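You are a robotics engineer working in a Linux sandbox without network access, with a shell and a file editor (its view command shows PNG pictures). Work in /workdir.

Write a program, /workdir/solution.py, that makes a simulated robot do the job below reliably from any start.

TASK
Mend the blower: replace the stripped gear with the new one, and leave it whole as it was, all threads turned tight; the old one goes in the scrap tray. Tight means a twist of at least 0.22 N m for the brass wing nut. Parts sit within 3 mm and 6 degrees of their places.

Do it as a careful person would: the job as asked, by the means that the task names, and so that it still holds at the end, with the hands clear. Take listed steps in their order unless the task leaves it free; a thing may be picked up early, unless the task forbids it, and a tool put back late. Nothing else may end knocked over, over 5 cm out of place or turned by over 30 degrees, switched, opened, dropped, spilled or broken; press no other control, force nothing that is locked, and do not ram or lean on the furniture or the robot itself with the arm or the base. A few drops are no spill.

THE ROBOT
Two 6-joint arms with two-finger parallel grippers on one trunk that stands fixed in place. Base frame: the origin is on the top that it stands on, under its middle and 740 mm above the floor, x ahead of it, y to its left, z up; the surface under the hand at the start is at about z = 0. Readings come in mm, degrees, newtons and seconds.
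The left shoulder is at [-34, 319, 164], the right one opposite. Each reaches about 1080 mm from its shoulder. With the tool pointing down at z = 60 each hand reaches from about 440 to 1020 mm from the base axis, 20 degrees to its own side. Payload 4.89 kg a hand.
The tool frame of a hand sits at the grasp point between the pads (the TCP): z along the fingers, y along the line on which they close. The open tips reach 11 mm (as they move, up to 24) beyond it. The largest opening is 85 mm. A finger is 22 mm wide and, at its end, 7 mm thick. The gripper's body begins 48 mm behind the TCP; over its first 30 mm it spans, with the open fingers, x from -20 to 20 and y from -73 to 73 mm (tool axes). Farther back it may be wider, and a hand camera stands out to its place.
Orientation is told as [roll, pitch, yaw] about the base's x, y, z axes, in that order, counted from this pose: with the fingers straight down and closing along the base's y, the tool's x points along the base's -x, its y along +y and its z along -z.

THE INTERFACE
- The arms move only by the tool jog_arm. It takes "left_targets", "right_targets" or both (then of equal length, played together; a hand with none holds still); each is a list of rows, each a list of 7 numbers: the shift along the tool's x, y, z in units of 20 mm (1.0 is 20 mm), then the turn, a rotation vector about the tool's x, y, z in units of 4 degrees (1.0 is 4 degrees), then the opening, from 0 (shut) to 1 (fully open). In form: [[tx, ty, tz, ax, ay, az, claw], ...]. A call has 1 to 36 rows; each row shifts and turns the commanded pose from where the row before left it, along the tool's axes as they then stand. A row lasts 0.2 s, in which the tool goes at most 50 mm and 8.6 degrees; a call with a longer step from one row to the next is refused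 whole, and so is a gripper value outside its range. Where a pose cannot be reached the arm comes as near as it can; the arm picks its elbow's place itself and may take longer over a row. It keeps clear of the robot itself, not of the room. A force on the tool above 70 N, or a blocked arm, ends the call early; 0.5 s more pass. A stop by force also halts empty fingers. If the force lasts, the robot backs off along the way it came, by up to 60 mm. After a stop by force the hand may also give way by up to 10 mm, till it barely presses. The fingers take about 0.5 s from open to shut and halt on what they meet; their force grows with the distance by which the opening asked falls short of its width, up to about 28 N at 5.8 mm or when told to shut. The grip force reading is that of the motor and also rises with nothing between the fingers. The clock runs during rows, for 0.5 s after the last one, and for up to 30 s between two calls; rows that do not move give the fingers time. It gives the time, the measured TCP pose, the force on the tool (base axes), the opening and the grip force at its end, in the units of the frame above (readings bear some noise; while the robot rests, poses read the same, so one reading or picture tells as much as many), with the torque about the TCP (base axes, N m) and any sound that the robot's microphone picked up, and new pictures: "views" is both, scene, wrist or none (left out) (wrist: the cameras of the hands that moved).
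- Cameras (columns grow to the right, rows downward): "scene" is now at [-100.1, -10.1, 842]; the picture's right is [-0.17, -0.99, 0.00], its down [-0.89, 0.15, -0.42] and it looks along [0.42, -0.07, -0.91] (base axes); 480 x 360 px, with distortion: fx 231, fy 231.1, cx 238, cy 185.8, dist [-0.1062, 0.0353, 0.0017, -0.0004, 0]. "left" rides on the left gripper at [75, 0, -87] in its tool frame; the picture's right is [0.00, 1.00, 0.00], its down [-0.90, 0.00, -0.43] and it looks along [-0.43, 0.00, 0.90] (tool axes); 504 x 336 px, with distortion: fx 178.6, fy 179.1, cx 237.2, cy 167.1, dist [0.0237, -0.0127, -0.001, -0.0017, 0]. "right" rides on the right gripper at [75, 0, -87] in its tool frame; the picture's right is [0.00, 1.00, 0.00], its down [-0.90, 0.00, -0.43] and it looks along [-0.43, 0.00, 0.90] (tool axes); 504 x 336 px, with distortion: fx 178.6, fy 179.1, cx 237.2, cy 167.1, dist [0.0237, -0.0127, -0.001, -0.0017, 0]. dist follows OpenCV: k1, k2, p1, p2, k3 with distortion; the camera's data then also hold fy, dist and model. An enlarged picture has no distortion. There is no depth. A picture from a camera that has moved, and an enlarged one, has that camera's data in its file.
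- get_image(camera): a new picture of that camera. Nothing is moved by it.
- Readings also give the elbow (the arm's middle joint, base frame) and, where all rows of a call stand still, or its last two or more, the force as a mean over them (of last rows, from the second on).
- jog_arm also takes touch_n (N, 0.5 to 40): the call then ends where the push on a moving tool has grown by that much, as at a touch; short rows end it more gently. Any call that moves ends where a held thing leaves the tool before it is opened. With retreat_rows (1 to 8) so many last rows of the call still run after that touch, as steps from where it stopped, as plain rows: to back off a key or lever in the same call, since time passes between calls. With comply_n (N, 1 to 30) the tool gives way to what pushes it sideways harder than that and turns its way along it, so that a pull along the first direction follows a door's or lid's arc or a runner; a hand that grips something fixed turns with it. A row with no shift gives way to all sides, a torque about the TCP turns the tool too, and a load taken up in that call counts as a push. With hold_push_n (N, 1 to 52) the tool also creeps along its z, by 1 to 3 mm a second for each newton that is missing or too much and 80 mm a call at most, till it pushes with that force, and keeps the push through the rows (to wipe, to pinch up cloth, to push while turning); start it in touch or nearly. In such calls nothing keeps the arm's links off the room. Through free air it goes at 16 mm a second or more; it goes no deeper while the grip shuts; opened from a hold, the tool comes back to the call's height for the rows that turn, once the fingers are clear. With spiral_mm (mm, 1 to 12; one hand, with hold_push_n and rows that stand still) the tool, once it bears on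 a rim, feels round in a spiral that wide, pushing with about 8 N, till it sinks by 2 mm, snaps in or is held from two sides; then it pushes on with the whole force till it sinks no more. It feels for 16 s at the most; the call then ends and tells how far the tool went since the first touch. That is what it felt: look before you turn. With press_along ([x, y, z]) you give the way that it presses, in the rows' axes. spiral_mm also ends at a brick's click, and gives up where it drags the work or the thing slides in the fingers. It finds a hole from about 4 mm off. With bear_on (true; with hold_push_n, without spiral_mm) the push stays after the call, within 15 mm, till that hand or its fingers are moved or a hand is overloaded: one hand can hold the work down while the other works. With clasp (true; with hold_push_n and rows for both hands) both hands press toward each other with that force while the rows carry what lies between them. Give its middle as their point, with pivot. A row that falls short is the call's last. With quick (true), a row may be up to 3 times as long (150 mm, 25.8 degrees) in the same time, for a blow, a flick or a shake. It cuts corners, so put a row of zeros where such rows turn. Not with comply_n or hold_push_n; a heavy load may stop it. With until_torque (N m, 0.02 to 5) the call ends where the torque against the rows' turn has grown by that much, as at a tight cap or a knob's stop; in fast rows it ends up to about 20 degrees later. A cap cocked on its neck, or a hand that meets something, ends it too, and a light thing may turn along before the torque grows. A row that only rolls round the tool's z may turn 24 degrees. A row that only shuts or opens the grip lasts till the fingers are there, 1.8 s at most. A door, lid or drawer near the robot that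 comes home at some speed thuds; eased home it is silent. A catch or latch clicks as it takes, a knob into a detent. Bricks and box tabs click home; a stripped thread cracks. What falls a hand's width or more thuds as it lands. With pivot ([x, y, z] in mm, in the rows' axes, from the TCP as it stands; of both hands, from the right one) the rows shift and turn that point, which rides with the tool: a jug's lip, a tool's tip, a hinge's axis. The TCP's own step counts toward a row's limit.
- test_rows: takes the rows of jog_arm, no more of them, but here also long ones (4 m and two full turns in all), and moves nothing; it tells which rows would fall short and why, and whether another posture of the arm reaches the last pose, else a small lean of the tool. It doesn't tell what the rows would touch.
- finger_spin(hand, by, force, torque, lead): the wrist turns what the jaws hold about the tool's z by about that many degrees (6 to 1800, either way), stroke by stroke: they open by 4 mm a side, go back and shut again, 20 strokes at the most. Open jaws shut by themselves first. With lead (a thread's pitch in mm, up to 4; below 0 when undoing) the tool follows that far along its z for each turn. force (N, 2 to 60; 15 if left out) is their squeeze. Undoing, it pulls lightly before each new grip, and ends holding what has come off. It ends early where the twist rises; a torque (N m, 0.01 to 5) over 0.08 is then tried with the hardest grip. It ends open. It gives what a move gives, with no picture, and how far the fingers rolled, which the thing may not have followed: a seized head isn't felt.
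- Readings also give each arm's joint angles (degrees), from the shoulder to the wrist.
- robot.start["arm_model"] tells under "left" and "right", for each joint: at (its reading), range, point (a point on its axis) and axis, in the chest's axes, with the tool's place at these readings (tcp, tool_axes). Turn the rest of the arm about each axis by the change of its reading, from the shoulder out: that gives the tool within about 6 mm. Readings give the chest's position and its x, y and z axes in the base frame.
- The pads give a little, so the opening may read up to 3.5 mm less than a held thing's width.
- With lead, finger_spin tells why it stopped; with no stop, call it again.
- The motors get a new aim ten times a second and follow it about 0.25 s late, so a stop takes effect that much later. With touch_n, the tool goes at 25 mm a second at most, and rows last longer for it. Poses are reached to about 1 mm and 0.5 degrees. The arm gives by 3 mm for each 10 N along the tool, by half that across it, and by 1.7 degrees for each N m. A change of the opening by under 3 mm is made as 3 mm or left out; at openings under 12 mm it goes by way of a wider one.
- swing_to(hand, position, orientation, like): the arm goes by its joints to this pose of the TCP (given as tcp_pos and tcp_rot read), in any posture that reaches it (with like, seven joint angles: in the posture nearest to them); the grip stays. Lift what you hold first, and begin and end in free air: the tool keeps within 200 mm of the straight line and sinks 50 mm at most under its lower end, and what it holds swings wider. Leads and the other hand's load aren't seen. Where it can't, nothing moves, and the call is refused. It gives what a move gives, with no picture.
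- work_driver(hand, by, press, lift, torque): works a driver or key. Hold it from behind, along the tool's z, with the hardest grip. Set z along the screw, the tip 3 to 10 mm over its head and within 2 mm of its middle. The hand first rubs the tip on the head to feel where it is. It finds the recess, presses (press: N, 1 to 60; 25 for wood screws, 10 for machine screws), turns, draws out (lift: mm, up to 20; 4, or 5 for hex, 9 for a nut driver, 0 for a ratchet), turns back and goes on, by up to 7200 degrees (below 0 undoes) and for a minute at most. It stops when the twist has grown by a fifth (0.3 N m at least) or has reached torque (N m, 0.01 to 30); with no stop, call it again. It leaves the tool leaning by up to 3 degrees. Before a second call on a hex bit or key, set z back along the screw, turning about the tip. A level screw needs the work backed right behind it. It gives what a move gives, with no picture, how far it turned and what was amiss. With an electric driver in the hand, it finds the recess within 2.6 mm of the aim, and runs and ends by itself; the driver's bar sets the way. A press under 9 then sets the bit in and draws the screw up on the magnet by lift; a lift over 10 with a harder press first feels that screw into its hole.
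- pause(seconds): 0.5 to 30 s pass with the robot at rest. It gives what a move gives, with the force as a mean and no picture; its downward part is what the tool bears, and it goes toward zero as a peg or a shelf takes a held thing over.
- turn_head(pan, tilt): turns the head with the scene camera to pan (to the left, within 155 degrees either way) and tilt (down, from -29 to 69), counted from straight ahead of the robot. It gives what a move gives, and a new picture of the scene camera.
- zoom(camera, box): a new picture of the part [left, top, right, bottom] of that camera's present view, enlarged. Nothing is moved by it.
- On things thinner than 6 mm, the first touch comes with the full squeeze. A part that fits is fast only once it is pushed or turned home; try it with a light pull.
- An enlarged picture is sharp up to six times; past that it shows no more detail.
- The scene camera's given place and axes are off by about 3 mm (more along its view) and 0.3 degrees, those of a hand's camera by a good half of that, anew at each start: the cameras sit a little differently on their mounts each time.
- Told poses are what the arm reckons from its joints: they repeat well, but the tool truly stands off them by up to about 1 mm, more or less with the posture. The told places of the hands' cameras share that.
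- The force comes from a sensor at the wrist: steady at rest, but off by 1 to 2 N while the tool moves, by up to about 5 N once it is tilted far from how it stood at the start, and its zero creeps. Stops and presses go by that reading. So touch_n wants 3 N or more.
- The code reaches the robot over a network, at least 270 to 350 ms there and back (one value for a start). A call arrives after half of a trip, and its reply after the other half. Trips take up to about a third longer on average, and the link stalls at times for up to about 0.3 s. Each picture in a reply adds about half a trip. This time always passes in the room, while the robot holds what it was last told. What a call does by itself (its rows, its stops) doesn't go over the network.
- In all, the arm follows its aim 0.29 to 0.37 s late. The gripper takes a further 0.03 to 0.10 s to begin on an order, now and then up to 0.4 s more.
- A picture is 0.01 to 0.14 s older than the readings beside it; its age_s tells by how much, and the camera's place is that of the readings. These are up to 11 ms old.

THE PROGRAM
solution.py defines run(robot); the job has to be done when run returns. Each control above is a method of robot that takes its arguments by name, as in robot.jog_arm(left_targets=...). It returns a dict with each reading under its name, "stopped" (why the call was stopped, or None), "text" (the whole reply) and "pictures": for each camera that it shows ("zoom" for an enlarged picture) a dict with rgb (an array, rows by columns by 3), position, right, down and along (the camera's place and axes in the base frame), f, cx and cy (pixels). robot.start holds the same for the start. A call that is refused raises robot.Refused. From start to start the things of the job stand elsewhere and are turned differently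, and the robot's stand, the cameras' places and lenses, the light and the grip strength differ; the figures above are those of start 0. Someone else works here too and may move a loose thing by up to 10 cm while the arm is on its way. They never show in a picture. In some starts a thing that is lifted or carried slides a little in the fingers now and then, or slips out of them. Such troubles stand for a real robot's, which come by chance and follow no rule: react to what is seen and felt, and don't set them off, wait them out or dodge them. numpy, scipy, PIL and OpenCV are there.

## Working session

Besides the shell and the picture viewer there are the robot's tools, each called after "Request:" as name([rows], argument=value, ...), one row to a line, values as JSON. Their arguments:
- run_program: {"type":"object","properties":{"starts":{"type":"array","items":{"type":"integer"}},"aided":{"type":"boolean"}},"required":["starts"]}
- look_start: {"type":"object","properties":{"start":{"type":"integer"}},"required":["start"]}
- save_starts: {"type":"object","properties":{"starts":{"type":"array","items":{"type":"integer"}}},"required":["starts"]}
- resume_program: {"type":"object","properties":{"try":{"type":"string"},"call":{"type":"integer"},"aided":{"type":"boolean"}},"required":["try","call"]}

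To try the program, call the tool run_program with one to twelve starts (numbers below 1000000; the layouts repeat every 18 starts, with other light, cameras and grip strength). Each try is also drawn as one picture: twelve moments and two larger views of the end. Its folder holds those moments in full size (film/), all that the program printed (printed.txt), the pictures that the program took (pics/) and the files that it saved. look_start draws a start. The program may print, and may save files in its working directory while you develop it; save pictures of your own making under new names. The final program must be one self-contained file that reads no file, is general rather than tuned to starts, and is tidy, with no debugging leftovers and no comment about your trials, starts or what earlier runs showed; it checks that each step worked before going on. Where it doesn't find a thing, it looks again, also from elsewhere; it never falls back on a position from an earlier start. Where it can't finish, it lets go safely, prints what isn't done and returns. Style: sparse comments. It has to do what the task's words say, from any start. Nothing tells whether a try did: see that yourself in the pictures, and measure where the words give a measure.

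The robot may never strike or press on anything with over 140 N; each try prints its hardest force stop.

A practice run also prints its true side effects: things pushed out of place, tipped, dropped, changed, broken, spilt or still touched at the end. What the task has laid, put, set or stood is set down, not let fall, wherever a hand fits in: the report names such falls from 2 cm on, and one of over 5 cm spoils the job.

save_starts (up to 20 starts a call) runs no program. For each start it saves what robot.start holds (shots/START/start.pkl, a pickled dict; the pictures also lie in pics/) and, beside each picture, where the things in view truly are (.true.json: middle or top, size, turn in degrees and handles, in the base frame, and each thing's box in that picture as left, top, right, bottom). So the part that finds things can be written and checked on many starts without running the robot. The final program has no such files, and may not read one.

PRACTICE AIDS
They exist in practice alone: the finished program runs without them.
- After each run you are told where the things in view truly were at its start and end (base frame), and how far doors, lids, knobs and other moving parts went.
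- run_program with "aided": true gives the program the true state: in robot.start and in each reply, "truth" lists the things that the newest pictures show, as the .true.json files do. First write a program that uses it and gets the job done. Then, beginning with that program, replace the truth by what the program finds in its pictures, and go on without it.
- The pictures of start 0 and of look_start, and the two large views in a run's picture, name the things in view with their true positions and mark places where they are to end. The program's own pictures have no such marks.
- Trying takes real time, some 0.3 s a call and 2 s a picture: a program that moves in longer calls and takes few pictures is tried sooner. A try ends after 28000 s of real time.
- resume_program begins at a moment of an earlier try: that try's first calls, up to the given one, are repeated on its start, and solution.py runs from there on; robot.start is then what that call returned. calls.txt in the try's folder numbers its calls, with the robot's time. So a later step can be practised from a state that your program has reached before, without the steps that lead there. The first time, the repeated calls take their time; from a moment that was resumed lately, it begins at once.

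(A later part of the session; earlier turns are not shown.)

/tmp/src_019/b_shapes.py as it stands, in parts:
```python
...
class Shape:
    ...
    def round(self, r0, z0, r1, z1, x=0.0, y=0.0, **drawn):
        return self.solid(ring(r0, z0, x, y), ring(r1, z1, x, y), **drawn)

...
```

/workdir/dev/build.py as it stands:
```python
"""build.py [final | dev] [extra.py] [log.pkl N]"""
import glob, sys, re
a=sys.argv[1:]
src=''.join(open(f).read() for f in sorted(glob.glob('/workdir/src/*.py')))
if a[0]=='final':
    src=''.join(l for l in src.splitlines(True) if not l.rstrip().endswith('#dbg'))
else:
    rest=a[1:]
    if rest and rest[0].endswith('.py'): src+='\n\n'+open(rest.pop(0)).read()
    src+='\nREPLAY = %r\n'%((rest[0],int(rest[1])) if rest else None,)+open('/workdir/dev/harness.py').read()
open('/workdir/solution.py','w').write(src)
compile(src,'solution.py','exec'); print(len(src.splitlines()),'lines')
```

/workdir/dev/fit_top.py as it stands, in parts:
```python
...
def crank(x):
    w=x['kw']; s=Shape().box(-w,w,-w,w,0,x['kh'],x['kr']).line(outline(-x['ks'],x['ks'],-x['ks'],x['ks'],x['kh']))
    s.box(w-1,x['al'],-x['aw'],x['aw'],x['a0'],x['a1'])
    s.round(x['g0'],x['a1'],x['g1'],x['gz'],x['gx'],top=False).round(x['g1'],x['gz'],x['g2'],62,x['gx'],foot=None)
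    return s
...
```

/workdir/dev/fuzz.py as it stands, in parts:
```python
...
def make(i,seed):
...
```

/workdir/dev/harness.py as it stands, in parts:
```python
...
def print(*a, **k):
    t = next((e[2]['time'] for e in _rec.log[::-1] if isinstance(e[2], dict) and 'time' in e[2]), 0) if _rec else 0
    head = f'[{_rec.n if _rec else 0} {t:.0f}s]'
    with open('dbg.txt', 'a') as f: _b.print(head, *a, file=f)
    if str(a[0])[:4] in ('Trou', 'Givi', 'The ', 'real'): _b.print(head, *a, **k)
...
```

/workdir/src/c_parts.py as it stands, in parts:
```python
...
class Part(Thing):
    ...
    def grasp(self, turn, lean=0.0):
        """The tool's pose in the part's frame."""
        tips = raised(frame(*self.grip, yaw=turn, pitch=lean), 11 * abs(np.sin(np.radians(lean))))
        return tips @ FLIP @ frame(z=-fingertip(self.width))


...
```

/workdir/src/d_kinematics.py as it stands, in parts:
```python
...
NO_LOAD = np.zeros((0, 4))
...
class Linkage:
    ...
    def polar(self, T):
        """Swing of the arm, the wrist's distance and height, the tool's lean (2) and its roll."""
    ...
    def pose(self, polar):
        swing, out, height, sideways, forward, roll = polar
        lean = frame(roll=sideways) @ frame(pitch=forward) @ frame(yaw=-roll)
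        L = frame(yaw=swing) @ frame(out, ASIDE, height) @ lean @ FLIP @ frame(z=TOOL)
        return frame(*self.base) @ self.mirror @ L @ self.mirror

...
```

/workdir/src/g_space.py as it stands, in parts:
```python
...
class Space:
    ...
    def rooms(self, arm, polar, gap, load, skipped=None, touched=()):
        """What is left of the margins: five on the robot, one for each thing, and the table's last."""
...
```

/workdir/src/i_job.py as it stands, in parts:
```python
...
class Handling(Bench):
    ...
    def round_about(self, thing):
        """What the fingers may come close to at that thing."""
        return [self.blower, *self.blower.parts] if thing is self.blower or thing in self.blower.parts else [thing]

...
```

```bash
cd /workdir/dev; cat > t_w.py <<'EOF'
exec(open('/workdir/dev/fuzz.py').read().split("if __name__")[0])
J=make(3,12)
del J.blower.parts[J.crank]; J.crank.pose=None
part=J.nut
for arm in J.arms:
    p=arm.polar(part.pose@part.grasp(90))
    for roll in range(-165,166,55):
        print(arm.name,np.round(p[:3]),roll,np.round(J.space.rooms(arm,np.r_[p[:5],roll],52,NO_LOAD,part,J.round_about(J.blower))[:7]))
EOF
python t_w.py; grep -v "gripped\|laid\|lowered" /tmp/fz_6_23.txt | sed -n '14,34p'; ps aux | grep fuzz | head -3;  for s in 18 19 20 21 22 23 24 25; do for i in $(seq 0 17); do grep -q "^($i, $s)" /tmp/fz.txt || echo -n "missing $i $s; "; done; done; sort -t' ' -k4 -n -r /tmp/fz.txt | head -5 | cut -c1-200
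```

```text
left [ 62. 421. 207.] -165 [ 70.  97. 314.  28. 198. 177. 178.]
left [ 62. 421. 207.] -110 [306.  97. 289.  46. 207. 177. 178.]
left [ 62. 421. 207.] -55 [306.  97. 293.  14. 228. 177. 178.]
left [ 62. 421. 207.] 0 [306.  97. 323.  19. 202. 177. 178.]
left [ 62. 421. 207.] 55 [306.  97. 294.  -7. 201. 177. 178.]
left [ 62. 421. 207.] 110 [306.  97. 289.  20. 167. 177. 178.]
left [ 62. 421. 207.] 165 [ 70.  97. 314.  13. 194. 177. 178.]
right [ 60. 392. 207.] -165 [ 70.  97. 285.  22. 220. 173. 215.]
right [ 60. 392. 207.] -110 [268.  97. 260.  46. 229. 173. 202.]
right [ 60. 392. 207.] -55 [268.  97. 264.  17. 250. 173. 206.]
right [ 60. 392. 207.] 0 [268.  97. 294.  15. 224. 173. 222.]
right [ 60. 392. 207.] 55 [268.  97. 264.  -5. 223. 173. 203.]
right [ 60. 392. 207.] 110 [268.  97. 260.  24. 189. 173. 203.]
right [ 60. 392. 207.] 165 [ 70.  97. 285.  11. 215. 173. 215.]
choose stripped gear scrap tray ('left', 180, 0, 41)
  go right [  36. -255.  685.] [ 45. 100. 763.  -0.   0.  -0.] 2 685
  go left [513. 145. 186.] [  17.  513.  264.   -0.    0. -100.] 2 684
  go left [513. 145. 236.] [ 17. 513. 314.  -0.   0.  -0.] 2 236
  go left [513. 145. 186.] [ 17. 513. 264.  -0.   0. 100.] 2 236
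  go left [520. 148. 177.] [ 16. 518. 256.  -0.   0.  39.] 2 186
  go left [367. 432. 127.] [-28. 277. 206.  -0.   0.  -3.] 4 180
  in tray 0.0
choose new gear blower ('left', 320, 0, 15)
NOTE moved new gear [  52. -281.]
  go left [  93. -265.  123.] [ 76. 673. 202.  -0.   0. -37.] 4 240
Trouble: the new gear is not where it was.
  go left [  93. -265.  290.] [ 76. 673. 368.  -0.   0.  -0.] 2 290
choose new gear blower None
choose new gear None ('left', 300, -22, 101)
choose new gear None ('left', 300, -22, 101)
Trouble: no clear way for the left arm.
choose new gear blower None
choose new gear None ('left', 300, -22, 181)
choose new gear None ('left', 300, -22, 181)
  go left [  58. -274.  126.] [ 72. 617. 186.  19. -11. -62.] 2 290
agent     7696  0.0  0.0   4320  2652 ?        S    15:08   0:00 grep fuzz
missing 14 24; missing 15 24; missing 16 24; missing 17 24; missing 0 25; missing 1 25; missing 2 25; missing 3 25; missing 4 25; missing 5 25; missing 6 25; missing 7 25; missing 8 25; missing 9 25; missing 10 25; missing 11 25; missing 12 25; missing 13 25; missing 14 25; missing 15 25; missing 16 25; missing 17 25; (11, 20) ok 45s rows 1242   
(7, 22) ok 43s rows 1117   
(14, 22) ok 32s rows 1189   
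(0, 20) ok 30s rows 1239   ['new gear blower None', 'new gear None (right, 80, 22, 99)']
(7, 21) ok 24s rows 1092   ['new gear blower None', 'new gear None (right, 40, 15, 61)']
```

```bash
cd /workdir && python dev/build.py dev
```

```text
2111 lines
```

Request:
run_program(starts=[216,217,219,220,222,223,226,227,228,230,232,233])

```text
start 216: the program ran to its end; ended at 644 s after 279 calls; force stops 0; side effects: none; picture: runs/020_start216/film.png
truly, at the start (base frame, mm): blower housing middle [225.0, -198.0, 58.0], turned -84.0 degrees; new gear middle [290.0, -424.0, 13.0], turned -108.0 degrees; crank wheel middle [226.0, -274.0, 97.0], turned -84.0 degrees; gear cover middle [222.0, -237.0, 92.0], turned -84.0 degrees; hand crank middle [230.0, -317.0, 153.0], turned -84.0 degrees; brass wing nut middle [221.0, -217.0, 113.0], turned -84.0 degrees; scrap tray top [327.0, 320.0, 4.0], turned -90.0 degrees; leaflet middle [598.0, -369.0, 133.0], turned -86.0 degrees
truly, at the end (base frame, mm): blower housing middle [225.0, -198.0, 58.0], turned -84.0 degrees; new gear middle [221.0, -217.0, 67.0], turned -84.0 degrees; crank wheel middle [226.0, -274.0, 97.0], turned -84.0 degrees; gear cover middle [222.0, -236.0, 92.0], turned -84.0 degrees; hand crank middle [231.0, -317.0, 153.0], turned -84.0 degrees; brass wing nut middle [220.0, -217.0, 112.0], turned -109.0 degrees; stripped gear middle [327.0, 298.0, 17.0], turned 10.0 degrees; scrap tray top [327.0, 320.0, 4.0], turned -90.0 degrees
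[277 637s] The blower is mended.
[279 644s] real 1173 cpu 37

start 217: the program ran to its end; ended at 728 s after 298 calls; force stops 0; side effects: none; picture: runs/020_start217/film.png
truly, at the start (base frame, mm): blower housing middle [307.0, -86.0, 58.0], turned -46.0 degrees; new gear middle [419.0, -315.0, 13.0], turned -43.0 degrees; crank wheel middle [355.0, -145.0, 97.0], turned -46.0 degrees; gear cover middle [329.0, -118.0, 92.0], turned -46.0 degrees; hand crank middle [385.0, -176.0, 153.0], turned -46.0 degrees; brass wing nut middle [315.0, -103.0, 113.0], turned -46.0 degrees; scrap tray top [108.0, 77.0, 4.0], turned -48.0 degrees; leaflet middle [581.0, -25.0, 133.0], turned -41.0 degrees
truly, at the end (base frame, mm): blower housing middle [307.0, -86.0, 58.0], turned -46.0 degrees; new gear middle [315.0, -103.0, 67.0], turned -46.0 degrees; crank wheel middle [356.0, -145.0, 97.0], turned -46.0 degrees; gear cover middle [330.0, -118.0, 92.0], turned -46.0 degrees; hand crank middle [385.0, -176.0, 153.0], turned -46.0 degrees; brass wing nut middle [315.0, -103.0, 112.0], turned -78.0 degrees; stripped gear middle [93.0, 96.0, 17.0], turned -108.0 degrees; scrap tray top [108.0, 77.0, 4.0], turned -48.0 degrees
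[145 356s] Trouble: the new gear is not where it was.
[296 721s] The blower is mended.
[298 728s] real 1291 cpu 42

start 219: the program ran to its end; ended at 811 s after 322 calls; force stops 0; side effects: none; picture: runs/020_start219/film.png
truly, at the start (base frame, mm): blower housing middle [179.0, 20.0, 58.0], turned -87.0 degrees; new gear middle [226.0, -452.0, 13.0], turned -96.0 degrees; gear cover middle [175.0, -18.0, 92.0], turned -87.0 degrees; hand crank middle [179.0, -99.0, 153.0], turned -87.0 degrees; brass wing nut middle [174.0, 2.0, 113.0], turned -87.0 degrees; scrap tray top [227.0, 320.0, 4.0], turned -90.0 degrees; leaflet middle [437.0, -381.0, 133.0], turned -93.0 degrees
truly, at the end (base frame, mm): blower housing middle [179.0, 20.0, 58.0], turned -87.0 degrees; new gear middle [173.0, 2.0, 67.0], turned -66.0 degrees; crank wheel middle [177.0, -55.0, 97.0], turned -87.0 degrees; gear cover middle [174.0, -18.0, 92.0], turned -87.0 degrees; hand crank middle [179.0, -98.0, 153.0], turned -87.0 degrees; brass wing nut middle [173.0, 2.0, 112.0], turned -110.0 degrees; stripped gear middle [228.0, 323.0, 17.0], turned -110.0 degrees; scrap tray top [227.0, 320.0, 4.0], turned -90.0 degrees
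[102 251s] Trouble: the cover does not come off.
[320 805s] The blower is mended.
[322 811s] real 1379 cpu 112

start 220: the program ran to its end; ended at 706 s after 283 calls; force stops 0; side effects: none; picture: runs/020_start220/film.png
truly, at the start (base frame, mm): blower housing middle [328.0, 147.0, 58.0], turned -144.0 degrees; new gear middle [214.0, -368.0, 13.0], turned -89.0 degrees; crank wheel middle [263.0, 108.0, 97.0], turned -144.0 degrees; gear cover middle [293.0, 130.0, 92.0], turned -144.0 degrees; hand crank middle [228.0, 83.0, 153.0], turned -144.0 degrees; brass wing nut middle [310.0, 142.0, 113.0], turned -144.0 degrees; scrap tray top [327.0, 420.0, 4.0], turned -90.0 degrees; leaflet middle [645.0, -163.0, 133.0], turned -94.0 degrees; scrap tray middle [327.0, 420.0, 12.0], turned -90.0 degrees
truly, at the end (base frame, mm): blower housing middle [328.0, 147.0, 58.0], turned -144.0 degrees; crank wheel middle [263.0, 108.0, 97.0], turned -144.0 degrees; gear cover middle [293.0, 130.0, 92.0], turned -144.0 degrees; hand crank middle [228.0, 83.0, 153.0], turned -144.0 degrees; brass wing nut middle [309.0, 142.0, 112.0], turned -4.0 degrees; stripped gear middle [328.0, 420.0, 17.0], turned -110.0 degrees; scrap tray top [327.0, 420.0, 4.0], turned -90.0 degrees
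[281 700s] The blower is mended.
[283 706s] real 1247 cpu 48

start 222: the program ran to its end; ended at 685 s after 288 calls; force stops 0; side effects: none; picture: runs/020_start222/film.png
truly, at the start (base frame, mm): blower housing middle [483.0, 159.0, 58.0], turned -150.0 degrees; new gear middle [166.0, -286.0, 13.0], turned -100.0 degrees; crank wheel middle [414.0, 127.0, 97.0], turned -150.0 degrees; gear cover middle [447.0, 145.0, 92.0], turned -150.0 degrees; hand crank middle [377.0, 106.0, 153.0], turned -150.0 degrees; brass wing nut middle [464.0, 155.0, 113.0], turned -150.0 degrees; scrap tray top [327.0, 420.0, 4.0], turned -90.0 degrees; scrap tray middle [327.0, 420.0, 12.0], turned -90.0 degrees; leaflet middle [630.0, -259.0, 133.0], turned -92.0 degrees
truly, at the end (base frame, mm): blower housing middle [483.0, 159.0, 58.0], turned -150.0 degrees; crank wheel middle [414.0, 127.0, 97.0], turned -150.0 degrees; gear cover middle [447.0, 146.0, 92.0], turned -150.0 degrees; hand crank middle [377.0, 106.0, 153.0], turned -150.0 degrees; brass wing nut middle [464.0, 155.0, 112.0], turned 7.0 degrees; stripped gear middle [327.0, 398.0, 17.0], turned 170.0 degrees; scrap tray top [327.0, 420.0, 4.0], turned -90.0 degrees
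[286 679s] The blower is mended.
[288 685s] real 1182 cpu 48

start 223: the program ran to its end; ended at 703 s after 307 calls; force stops 0; side effects: none; picture: runs/020_start223/film.png
truly, at the start (base frame, mm): blower housing middle [197.0, -184.0, 58.0], turned -77.0 degrees; new gear middle [265.0, -528.0, 13.0], turned -92.0 degrees; gear cover middle [199.0, -222.0, 92.0], turned -77.0 degrees; hand crank middle [217.0, -301.0, 153.0], turned -77.0 degrees; brass wing nut middle [194.0, -203.0, 113.0], turned -77.0 degrees; scrap tray top [177.0, 270.0, 4.0], turned -90.0 degrees; leaflet middle [500.0, -444.0, 133.0], turned -98.0 degrees
truly, at the end (base frame, mm): blower housing middle [197.0, -184.0, 58.0], turned -77.0 degrees; new gear middle [194.0, -203.0, 67.0], turned -57.0 degrees; crank wheel middle [207.0, -259.0, 97.0], turned -77.0 degrees; gear cover middle [199.0, -223.0, 92.0], turned -77.0 degrees; hand crank middle [216.0, -301.0, 153.0], turned -77.0 degrees; brass wing nut middle [194.0, -203.0, 112.0], turned -101.0 degrees; stripped gear middle [177.0, 248.0, 17.0], turned -110.0 degrees; scrap tray top [177.0, 270.0, 4.0], turned -90.0 degrees
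[305 697s] The blower is mended.
[307 703s] real 1231 cpu 44

start 226: the program ran to its end; ended at 732 s after 322 calls; force stops 0; side effects: none; picture: runs/020_start226/film.png
truly, at the start (base frame, mm): blower housing middle [223.0, 28.0, 58.0], turned -87.0 degrees; gear cover middle [219.0, -11.0, 92.0], turned -87.0 degrees; hand crank middle [223.0, -91.0, 153.0], turned -87.0 degrees; brass wing nut middle [217.0, 9.0, 113.0], turned -87.0 degrees; scrap tray top [177.0, 270.0, 4.0], turned -90.0 degrees; leaflet middle [442.0, -449.0, 133.0], turned -92.0 degrees
truly, at the end (base frame, mm): blower housing middle [223.0, 28.0, 58.0], turned -87.0 degrees; crank wheel middle [221.0, -48.0, 97.0], turned -87.0 degrees; gear cover middle [219.0, -10.0, 92.0], turned -87.0 degrees; hand crank middle [224.0, -91.0, 153.0], turned -87.0 degrees; brass wing nut middle [218.0, 9.0, 112.0], turned -118.0 degrees; stripped gear middle [178.0, 249.0, 17.0], turned -110.0 degrees; scrap tray top [177.0, 270.0, 4.0], turned -90.0 degrees
[320 726s] The blower is mended.
[322 732s] real 1277 cpu 49

start 227: the program ran to its end; ended at 741 s after 305 calls; force stops 0; side effects: none; picture: runs/020_start227/film.png
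truly, at the start (base frame, mm): blower housing middle [262.0, -263.0, 58.0], turned -107.0 degrees; new gear middle [304.0, -390.0, 13.0], turned -70.0 degrees; gear cover middle [244.0, -298.0, 92.0], turned -107.0 degrees; hand crank middle [221.0, -375.0, 153.0], turned -107.0 degrees; brass wing nut middle [250.0, -279.0, 113.0], turned -107.0 degrees; scrap tray top [204.0, 21.0, 4.0], turned -106.0 degrees; leaflet middle [593.0, -47.0, 133.0], turned -34.0 degrees
truly, at the end (base frame, mm): blower housing middle [262.0, -263.0, 58.0], turned -107.0 degrees; fan pinion middle [261.0, -243.0, 67.0], turned -107.0 degrees; new gear middle [250.0, -279.0, 67.0], turned 13.0 degrees; crank wheel middle [233.0, -333.0, 97.0], turned -107.0 degrees; gear cover middle [244.0, -298.0, 92.0], turned -107.0 degrees; hand crank middle [220.0, -374.0, 153.0], turned -107.0 degrees; brass wing nut middle [250.0, -279.0, 112.0], turned -145.0 degrees; stripped gear middle [209.0, 42.0, 17.0], turned -46.0 degrees; scrap tray top [204.0, 21.0, 4.0], turned -106.0 degrees
[146 344s] Trouble: the new gear has slipped out.
[303 733s] The blower is mended.
[305 740s] real 1301 cpu 63

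start 228: the program ran to its end; ended at 714 s after 283 calls; force stops 0; side effects: none; picture: runs/020_start228/film.png
truly, at the start (base frame, mm): blower housing middle [202.0, -135.0, 58.0], turned -55.0 degrees; new gear middle [296.0, -378.0, 13.0], turned -104.0 degrees; crank wheel middle [240.0, -201.0, 97.0], turned -55.0 degrees; gear cover middle [218.0, -170.0, 92.0], turned -55.0 degrees; hand crank middle [265.0, -236.0, 153.0], turned -55.0 degrees; brass wing nut middle [207.0, -154.0, 113.0], turned -55.0 degrees; scrap tray top [277.0, 270.0, 4.0], turned -90.0 degrees; leaflet middle [522.0, -412.0, 133.0], turned -82.0 degrees
truly, at the end (base frame, mm): blower housing middle [202.0, -135.0, 58.0], turned -55.0 degrees; crank wheel middle [240.0, -201.0, 97.0], turned -55.0 degrees; gear cover middle [218.0, -171.0, 92.0], turned -55.0 degrees; hand crank middle [264.0, -237.0, 153.0], turned -55.0 degrees; brass wing nut middle [207.0, -154.0, 112.0], turned -83.0 degrees; stripped gear middle [277.0, 247.0, 17.0], turned -30.0 degrees; scrap tray top [277.0, 270.0, 4.0], turned -90.0 degrees
[106 274s] Trouble: the cover has slipped out.
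[281 707s] The blower is mended.
[283 714s] real 1266 cpu 56

start 230: the program ran to its end; ended at 834 s after 332 calls; force stops 0; side effects: none; picture: runs/020_start230/film.png
truly, at the start (base frame, mm): blower housing middle [182.0, -194.0, 58.0], turned -36.0 degrees; new gear middle [292.0, -302.0, 13.0], turned -85.0 degrees; crank wheel middle [239.0, -244.0, 97.0], turned -36.0 degrees; gear cover middle [209.0, -222.0, 92.0], turned -36.0 degrees; hand crank middle [274.0, -269.0, 153.0], turned -36.0 degrees; brass wing nut middle [193.0, -210.0, 113.0], turned -36.0 degrees; scrap tray top [277.0, 370.0, 4.0], turned -90.0 degrees; leaflet middle [556.0, -351.0, 133.0], turned -102.0 degrees
truly, at the end (base frame, mm): blower housing middle [182.0, -194.0, 58.0], turned -36.0 degrees; new gear middle [192.0, -210.0, 67.0], turned 164.0 degrees; crank wheel middle [239.0, -244.0, 97.0], turned -36.0 degrees; gear cover middle [208.0, -222.0, 92.0], turned -36.0 degrees; hand crank middle [274.0, -269.0, 153.0], turned -36.0 degrees; brass wing nut middle [193.0, -210.0, 112.0], turned -62.0 degrees; stripped gear middle [277.0, 347.0, 17.0], turned 50.0 degrees; scrap tray top [277.0, 370.0, 4.0], turned -90.0 degrees
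[156 370s] Trouble: the new gear has slipped out.
[330 827s] The blower is mended.
[332 834s] real 1372 cpu 90

start 232: the program ran to its end; ended at 637 s after 273 calls; force stops 0; side effects: none; picture: runs/020_start232/film.png
truly, at the start (base frame, mm): blower housing middle [191.0, -200.0, 58.0], turned -35.0 degrees; new gear middle [364.0, -338.0, 13.0], turned -76.0 degrees; crank wheel middle [250.0, -248.0, 97.0], turned -35.0 degrees; gear cover middle [219.0, -227.0, 92.0], turned -35.0 degrees; hand crank middle [285.0, -273.0, 153.0], turned -35.0 degrees; brass wing nut middle [203.0, -215.0, 113.0], turned -35.0 degrees; scrap tray top [272.0, 75.0, 4.0], turned -147.0 degrees; leaflet middle [591.0, -277.0, 133.0], turned -105.0 degrees
truly, at the end (base frame, mm): blower housing middle [191.0, -200.0, 58.0], turned -35.0 degrees; new gear middle [203.0, -215.0, 67.0], turned -35.0 degrees; crank wheel middle [250.0, -248.0, 97.0], turned -35.0 degrees; gear cover middle [219.0, -228.0, 92.0], turned -35.0 degrees; hand crank middle [285.0, -273.0, 153.0], turned -35.0 degrees; brass wing nut middle [203.0, -216.0, 112.0], turned -73.0 degrees; stripped gear middle [253.0, 64.0, 17.0], turned -47.0 degrees; scrap tray top [272.0, 75.0, 4.0], turned -147.0 degrees
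[271 630s] The blower is mended.
[273 636s] real 1187 cpu 40

start 233: the program ran to its end; ended at 658 s after 285 calls; force stops 0; side effects: none; picture: runs/020_start233/film.png
truly, at the start (base frame, mm): blower housing middle [214.0, -70.0, 58.0], turned -38.0 degrees; new gear middle [394.0, -208.0, 13.0], turned -60.0 degrees; crank wheel middle [270.0, -122.0, 97.0], turned -38.0 degrees; gear cover middle [240.0, -99.0, 92.0], turned -38.0 degrees; hand crank middle [304.0, -148.0, 153.0], turned -38.0 degrees; brass wing nut middle [224.0, -87.0, 113.0], turned -38.0 degrees; scrap tray top [14.0, 173.0, 4.0], turned 28.0 degrees; leaflet middle [496.0, 47.0, 133.0], turned -41.0 degrees
truly, at the end (base frame, mm): blower housing middle [214.0, -70.0, 58.0], turned -38.0 degrees; new gear middle [224.0, -87.0, 67.0], turned -18.0 degrees; crank wheel middle [270.0, -122.0, 97.0], turned -38.0 degrees; gear cover middle [240.0, -99.0, 92.0], turned -38.0 degrees; hand crank middle [304.0, -148.0, 153.0], turned -38.0 degrees; brass wing nut middle [224.0, -87.0, 112.0], turned -77.0 degrees; stripped gear middle [-5.0, 163.0, 17.0], turned -52.0 degrees; scrap tray top [14.0, 173.0, 4.0], turned 28.0 degrees
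[283 652s] The blower is mended.
[285 658s] real 1226 cpu 37
```

```bash
cd /workdir; for r in runs/020_*; do echo "== $r"; grep -h "lowered\|twists" $r/dbg.txt | cut -c1-150 | sed 's/\[ *-\?[0-9.]* *-\?[0-9.]* *-\?[0-9.]* *\] \[ *-\?[0-9.]* *-\?[0-9.]* *-\?[0-9.]* *\]//' ; done; grep -B8 -A22 "Trouble" runs/020_start219/dbg.txt | cut -c1-170;  grep -B6 -A16 "Trouble" runs/020_start228/dbg.txt | cut -c1-170
```

```text
== runs/020_start216
[151 349s]   lowered new gear 17.41  [ -3.31   0.12 -17.12  -0.14   0.72  -0.11]
[153 352s]   lowered new gear 12.81  [ -2.19   0.05 -12.63  -0.04   0.32  -0.12]
[155 357s]   lowered new gear 0.91  [ 0.29  0.19 -0.95  0.06 -0.58 -0.12]
[179 405s]   lowered cover 0.68  [ 0.46  0.29 -0.67 -0.07 -0.22 -0.41]
[200 441s]   lowered wing nut -0.29  [-0.98 -0.31  0.28 -0.19 -0.11  0.23]
[251 590s]   twists [ 0.   -0.01 -0.02 -0.02 -0.01  0.07  0.11  0.18 -0.02  0.27  0.32  0.36] -0.01 21.1
[273 633s]   lowered crank 0.64  [-0.59  0.21 -0.64  0.38 -0.19  0.02]
== runs/020_start217
[169 406s]   lowered new gear 8.32  [-0.39  0.22 -8.34 -0.04  0.2  -0.05]
[171 410s]   lowered new gear 0.92  [ 0.58  0.35 -1.   -0.04  0.2  -0.05]
[194 459s]   lowered cover 0.68  [-0.7   0.61 -0.68  0.04 -0.09 -0.2 ]
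[215 498s]   lowered wing nut -0.65  [-0.34  0.12  0.64 -0.17  0.16 -0.16]
[268 668s]   twists [ 0.   -0.01 -0.05 -0.03 -0.01  0.    0.    0.16  0.01  0.21  0.48  0.05  0.53  0.61] 0.02 22.9
[292 717s]   lowered crank 0.05  [-0.58  0.23 -0.05  0.22 -0.32 -0.03]
== runs/020_start219
[190 501s]   lowered new gear 0.07  [ 0.29  0.2  -0.11 -0.07  0.11  0.03]
[215 548s]   lowered cover 15.62  [  0.18  -0.41 -15.62   0.09   0.12  -0.13]
[217 552s]   lowered cover 13.22  [ -0.33  -0.23 -13.22   0.09   0.12  -0.13]
[219 557s]   lowered cover -0.38  [ 0.29  0.03  0.38 -0.01 -0.98 -0.13]
[243 598s]   lowered wing nut -1.41  [-1.03  0.48  1.4   0.04 -0.06 -0.31]
[294 761s]   twists [ 0.    0.   -0.01 -0.01  0.01  0.05  0.12  0.25  0.26  0.29  0.33  0.36] 0.0 19.9
[316 802s]   lowered crank -0.29  [-0.29  0.15  0.29  0.26 -0.26 -0.05]
== runs/020_start220
[154 391s]   lowered new gear 0.09  [ 0.16  0.35 -0.09 -0.07 -0.07  0.01]
[178 441s]   lowered cover 0.17  [-0.11  0.08 -0.17  0.1   0.07  0.07]
[201 483s]   lowered wing nut -1.27  [-0.35 -0.3   1.26  0.   -0.47  0.29]
[256 655s]   twists [ 0.    0.   -0.01  0.    0.    0.02  0.13  0.    0.03  0.01 -0.01  0.03  0.19  0.55  0.81] 0.02 23.1
[277 696s]   lowered crank 0.61  [ 0.73 -0.15 -0.63  0.32  0.01 -0.18]
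== runs/020_start222
[161 391s]   lowered new gear 0.87  [ 0.06  0.06 -0.87  0.16 -0.1  -0.21]
[187 443s]   lowered cover 0.88  [ 0.59  0.33 -0.88 -0.04 -0.13 -0.47]
[210 485s]   lowered wing nut -0.64  [-0.44  0.23  0.64 -0.09  0.06 -0.35]
[259 631s]   twists [0.   0.01 0.   0.03 0.12 0.17 0.15 0.27 0.3  0.35] 0.0 20.5
[282 675s]   lowered crank 1.38  [ 0.66  0.23 -1.39 -0.12  0.24 -0.13]
== runs/020_start223
[183 418s]   lowered new gear 0.22  [-0.12 -0.05 -0.23 -0.19 -0.23  0.01]
[207 466s]   lowered cover 0.42  [-0.59  0.11 -0.42 -0.1   0.19 -0.01]
[229 505s]   lowered wing nut -0.75  [0.34 0.57 0.74 0.13 0.28 0.09]
[281 655s]   twists [0.   0.   0.   0.   0.03 0.11 0.16 0.29 0.31 0.34] -0.02 20.4
[301 693s]   lowered crank -0.15  [-0.1   0.33  0.14  0.18 -0.06 -0.1 ]
== runs/020_start226
[184 426s]   lowered new gear -0.29  [0.05 0.34 0.29 0.1  0.03 0.26]
[212 477s]   lowered cover -0.08  [-0.44 -0.04  0.08  0.13 -0.21  0.04]
[240 524s]   lowered wing nut -1.07  [-0.68  0.64  1.07  0.28  0.02  0.34]
[292 674s]   twists [ 0.   -0.01  0.    0.01  0.04  0.    0.02  0.   -0.01  0.01  0.15  0.45  0.57] 0.0 22.4
[316 722s]   lowered crank 0.12  [ 0.78  0.05 -0.15 -0.2   0.16 -0.08]
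== runs/020_start227
[178 432s]   lowered new gear -0.46  [-0.24  0.33  0.46 -0.06 -0.11  0.23]
[202 488s]   lowered cover 8.99  [-0.64  0.09 -8.99  0.27  0.37 -0.2 ]
[204 492s]   lowered cover -1.51  [-0.51  0.08  1.51  0.17  0.57 -0.2 ]
[226 530s]   lowered wing nut -1.79  [-1.09  0.04  1.78  0.22  0.2  -0.32]
[279 691s]   twists [ 0.    0.    0.    0.   -0.01  0.01  0.14  0.01  0.05  0.    0.01  0.46  0.06  0.47  0.69] 0.01 22.8
[299 730s]   lowered crank -0.87  [-0.43  0.16  0.9   0.06  0.28  0.18]
== runs/020_start228
[155 401s]   lowered new gear 1.1  [ 0.16  0.07 -1.1  -0.13 -0.11  0.  ]
[181 453s]   lowered cover 1.0  [ 0.25 -0.09 -0.99  0.01 -0.12  0.45]
[202 494s]   lowered wing nut -0.13  [ 0.38 -0.39  0.14 -0.06 -0.18  0.04]
[255 660s]   twists [ 0.   -0.03 -0.02 -0.02  0.01  0.08  0.13  0.21  0.27  0.32  0.29  0.37  0.43] 0.01 20.7
[277 703s]   lowered crank 0.35  [-0.09  0.24 -0.35 -0.21 -0.16 -0.19]
== runs/020_start230
[207 530s]   lowered new gear 0.29  [ 0.17  0.06 -0.29 -0.   -0.15 -0.03]
[232 577s]   lowered cover 0.26  [ 0.6   0.05 -0.25  0.   -0.12 -0.16]
[256 619s]   lowered wing nut -1.14  [ 0.51 -0.58  1.14  0.03 -0.04 -0.11]
[305 783s]   twists [ 0.   -0.01  0.    0.04 -0.02  0.02  0.06  0.27  0.35  0.42] 0.01 20.8
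[326 823s]   lowered crank -0.44  [-0.05 -0.1   0.44 -0.3  -0.18  0.19]
== runs/020_start232
[143 337s]   lowered new gear 0.72  [ 0.28 -0.04 -0.73 -0.07 -0.15  0.02]
[167 386s]   lowered cover 0.7  [ 0.16 -0.48 -0.7  -0.01 -0.33  0.14]
[190 426s]   lowered wing nut 4.53  [-0.28  0.07 -4.54  0.02  0.15  0.33]
[192 429s]   lowered wing nut -0.57  [ 0.18 -0.71  0.56  0.21  0.35  0.33]
[245 584s]   twists [ 0.   -0.02 -0.01  0.    0.03  0.12  0.01  0.03  0.02  0.48  0.11  0.71  0.08  0.67  0.7 ] 0.02 23.2
[267 626s]   lowered crank -0.16  [-0.09  0.    0.16 -0.22  0.07 -0.09]
== runs/020_start233
[152 348s]   lowered new gear 11.65  [  0.31   0.01 -11.65  -0.18  -0.13   0.23]
[154 351s]   lowered new gear 1.25  [ 0.46  0.1  -1.25 -0.18 -0.13  0.23]
[177 396s]   lowered cover 0.71  [-0.    0.1  -0.71 -0.18 -0.16  0.23]
[199 435s]   lowered wing nut -0.11  [ 0.17 -0.69  0.1   0.2   0.02  0.24]
[255 604s]   twists [ 0.   -0.01 -0.01  0.02  0.01  0.03  0.    0.02  0.08 -0.01  0.02 -0.01  0.15  0.55  0.74] 0.02 22.8
[279 648s]   lowered crank -0.13  [-0.43  0.08  0.13  0.11 -0.37 -0.01]
[86 216s]   go left [420.  80. 114.] [ 28. 484. 192.  -0.   2.  -6.] 2 222
[88 220s]   held wing nut [-0.48 -0.17  0.41 -0.26  0.56 -0.36] 0.56 0 0 0 42.0
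[90 228s]   laid wing nut -1.3
[93 232s]   sight wing nut [ 1.09  0.01 -0.12  0.06 -0.03  0.09] 0.62
[93 232s] choose cover None ('left', 0, 0, 0)
[94 232s]   go left [175. -44. 197.] [ 60. 460. 275.   0.   0. -27.] 4 197
[96 236s]   sight blower [-0.73  0.49  0.36  0.01 -0.04  0.07] 0.62
[101 248s]   gripped cover 26.0 [-0.1  0.8  0. ] [-0.18  0.09 -0.04] [-0.39 -0.14 -0.57  0.01 -0.21  0.09]
[102 251s] Trouble: the cover does not come off.
[105 258s]   go left [174. -18. 290.] [ 58. 432. 368.  -0.   0.  -0.] 2 290
[109 260s]   go left [176.  58. 284.] [ 52. 356. 362.  -0.   0. -80.] 2 290
[112 266s]   go left [176.  58. 284.] [ 52. 356. 362.  -0.   0.  80.] 2 285
[114 272s]     ranks 0.07/0/3.9 0.23/10/0.0 0.24/4/0.0 0.24/5/0.0 0.26/0/0.0 0.26/0/0.0 0.23/10/0.1 0.27/0/0.0 0.27/0/0.0 0.24/3/0.0 0.06/16/4.7 0.24/4/0.0
[114 272s] inspect cover [176.  58.   0.] 77 -> [172.   6.  91.] tilt 0 0.27
[115 272s]   go left [174. -20. 284.] [ 58. 434. 362.  -0.   0. -80.] 2 284
[118 308s]   go left [174. -20. 284.] [ 58. 434. 362.  -0.   0.  80.] 2 284
[120 314s]     ranks 0.00/0/3.9 0.47/0/0.0 0.47/0/0.0 0.47/0/0.0 0.47/0/0.0 0.47/0/0.0 0.47/0/0.0 0.41/1/0.7 0.47/0/0.0 0.47/0/0.0 0.41/1/0.7 0.47/0/0.0
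[120 314s] inspect cover [174. -20.   0.] 0 -> [174. -19.  91.] tilt 0 0.47
[120 314s] file cover seated True stands False free False [ 0. -1. -1.  0.  0.  1.]
[120 314s] choose cover None ('left', 0, 0, 1)
[121 314s]   go left [177. -44. 198.] [ 60. 459. 276.   0.   0. -26.] 2 283
[123 349s]   sight blower [ 0.35 -0.08 -0.16  0.02 -0.01 -0.18] 0.61
[128 360s]   gripped cover 26.0 [-0.7  1.9  3.6] [ 0.   -0.04  0.03] [ 0.13 -0.21 -0.12 -0.17 -0.1  -0.17]
[131 366s]   held cover [-0.1   0.22  0.12 -0.07  0.18  0.23] 0.73 0 0 0 26.0
[132 366s]   go left [565. 240. 116.] [  5. 518. 194.   0.  -0.   5.] 4 240
[134 373s]   held cover [-0.02  0.03  0.    0.4   0.05  0.19] 0.76 0 0 0 26.0
[135 379s]   laid cover -0.1
[138 383s]   sight cover [ 0.55 -0.47  0.14 -0.03  0.04  0.08] 0.76
[138 383s] choose stripped gear scrap tray ('right', 180, 0, 41)
[139 383s]   go left [ 36. 254. 685.] [ 45. 100. 763.  -0.   0.  -0.] 2 685
[141 390s]   go right [174.  -7. 186.] [  56.  407.  264.   -0.    0. -100.] 2 685
[95 246s] choose cover None ('left', 0, 0, 0)
[96 246s]   go left [ 233. -190.  198.] [ 62. 620. 276.  -0.  -0.   7.] 2 198
[98 252s]   sight blower [-0.04 -0.51  0.11 -0.09 -0.02  0.01] 0.65
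[101 261s]   gripped cover 26.0 [0.7 1.3 4.3] [-0.31  0.01  0.07] [-0.39  0.01 -0.68 -0.22  0.17 -0.15]
[104 267s]   held cover [ 0.96  0.36 -0.08  0.03 -0.38  0.18] 0.73 0 0 0 26.0
[105 267s]   go left [606. 200. 116.] [  9. 575. 194.   0.   0.   9.] 4 240
[106 274s] Trouble: the cover has slipped out.
[109 280s]   go left [581. 199. 290.] [  9. 550. 368.  -0.   0.  -0.] 2 290
[113 283s]   go left [583. 199. 194.] [  9. 552. 272.  -0.   0. -80.] 2 290
[116 289s]   go left [583. 199. 194.] [  9. 552. 272.  -0.   0.  80.] 2 194
[118 295s]     ranks 0.67/0/0.0 0.57/0/0.0 0.57/0/0.0 0.57/0/0.0 0.57/0/0.0 0.57/0/0.0 0.57/0/0.0 0.57/0/0.0 0.47/0/0.0 0.47/0/0.0 0.47/0/0.0 0.47/0/0.0
[118 295s] inspect cover [583. 199.   0.] 0 -> [581. 199.  10.] tilt 0 0.67
[118 295s] file cover seated False stands True free True [-83. 494. -82.   0.   0.  55.]
[118 295s] choose stripped gear scrap tray ('left', 0, 0, 11)
[119 295s]   go left [ 207. -154.  178.] [ 63. 577. 256.   0.  -0.   8.] 4 193
[121 321s]   sight blower [ 0.15  0.38  0.1   0.02 -0.02  0.03] 0.38
[124 330s]   gripped stripped gear 24.1 [-1.  -0.3 -0.1] [-0.07  0.   -0.01] [ 0.16  0.12 -0.1   0.2  -0.22 -0.12]
[127 336s]   held stripped gear [ 0.39  0.34 -1.02 -0.27  0.21 -0.28] 0.36 0 0 0 24.1
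[128 336s]   go left [275. 248. 126.] [  9. 240. 204.   0.  -0. -21.] 4 180
[130 343s]   held stripped gear [-0.2   0.04  1.52  0.05  0.16 -6.77] 0.4 0 0 0 23.5
[131 343s]   sight scrap tray [-0.42 -0.95  0.44 -0.12 -0.07 -0.22] 0.58
[134 353s]   in tray 1.0
[137 357s]   sight scrap tray [-0.14 -0.2   0.43 -0.01  0.03  0.01] 0.58
```

```bash
cd /workdir; ls; ls src dev; wc -l src/*.py solution.py; ls runs | tail -20
```

```text
dev
pics
runs
shots
solution.py
src
start0
dev:
base.py
build.py
drops.py
ed.py
f.sh
fallen_crank.pkl
fallen_gear.pkl
fallen_nut.pkl
fit_gear.py
fit_open.py
fit_top.py
fuzz.py
h
harness.py
harvest.py
lay.pkl
lib.py
maps.py
mk_tables.py
mont.py
shapefit.py
state.py
t_busy.py
t_col.py
t_col2.py
t_find.py
t_fing.py
t_free.py
t_gold.py
t_judge.py
t_kin.py
t_leaf.py
t_leaf2.py
t_open.py
t_open2.py
t_pinch.py
t_plan.py
t_survey.py
t_tab.py
t_w.py
t_why.py
tables.pkl
teeth.py
tools.py
v.py
x_drop.py
x_slip.py
x_survey.py
x_survey2.py
xopen.pkl
xtop.pkl

src:
a_geometry.py
b_shapes.py
c_parts.py
d_kinematics.py
e_vision.py
e_wtable.py
f_arm.py
g_space.py
h_bench.py
i_job.py
    79 src/a_geometry.py
   130 src/b_shapes.py
   200 src/c_parts.py
    85 src/d_kinematics.py
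   210 src/e_vision.py
    78 src/e_wtable.py
   154 src/f_arm.py
   156 src/g_space.py
   369 src/h_bench.py
   596 src/i_job.py
  2111 solution.py
  4168 total
019_start11
019_start2
019_start22
019_start25
019_start35
019_start4
019_start7
019_start9
020_start216
020_start217
020_start219
020_start220
020_start222
020_start223
020_start226
020_start227
020_start228
020_start230
020_start232
020_start233
```

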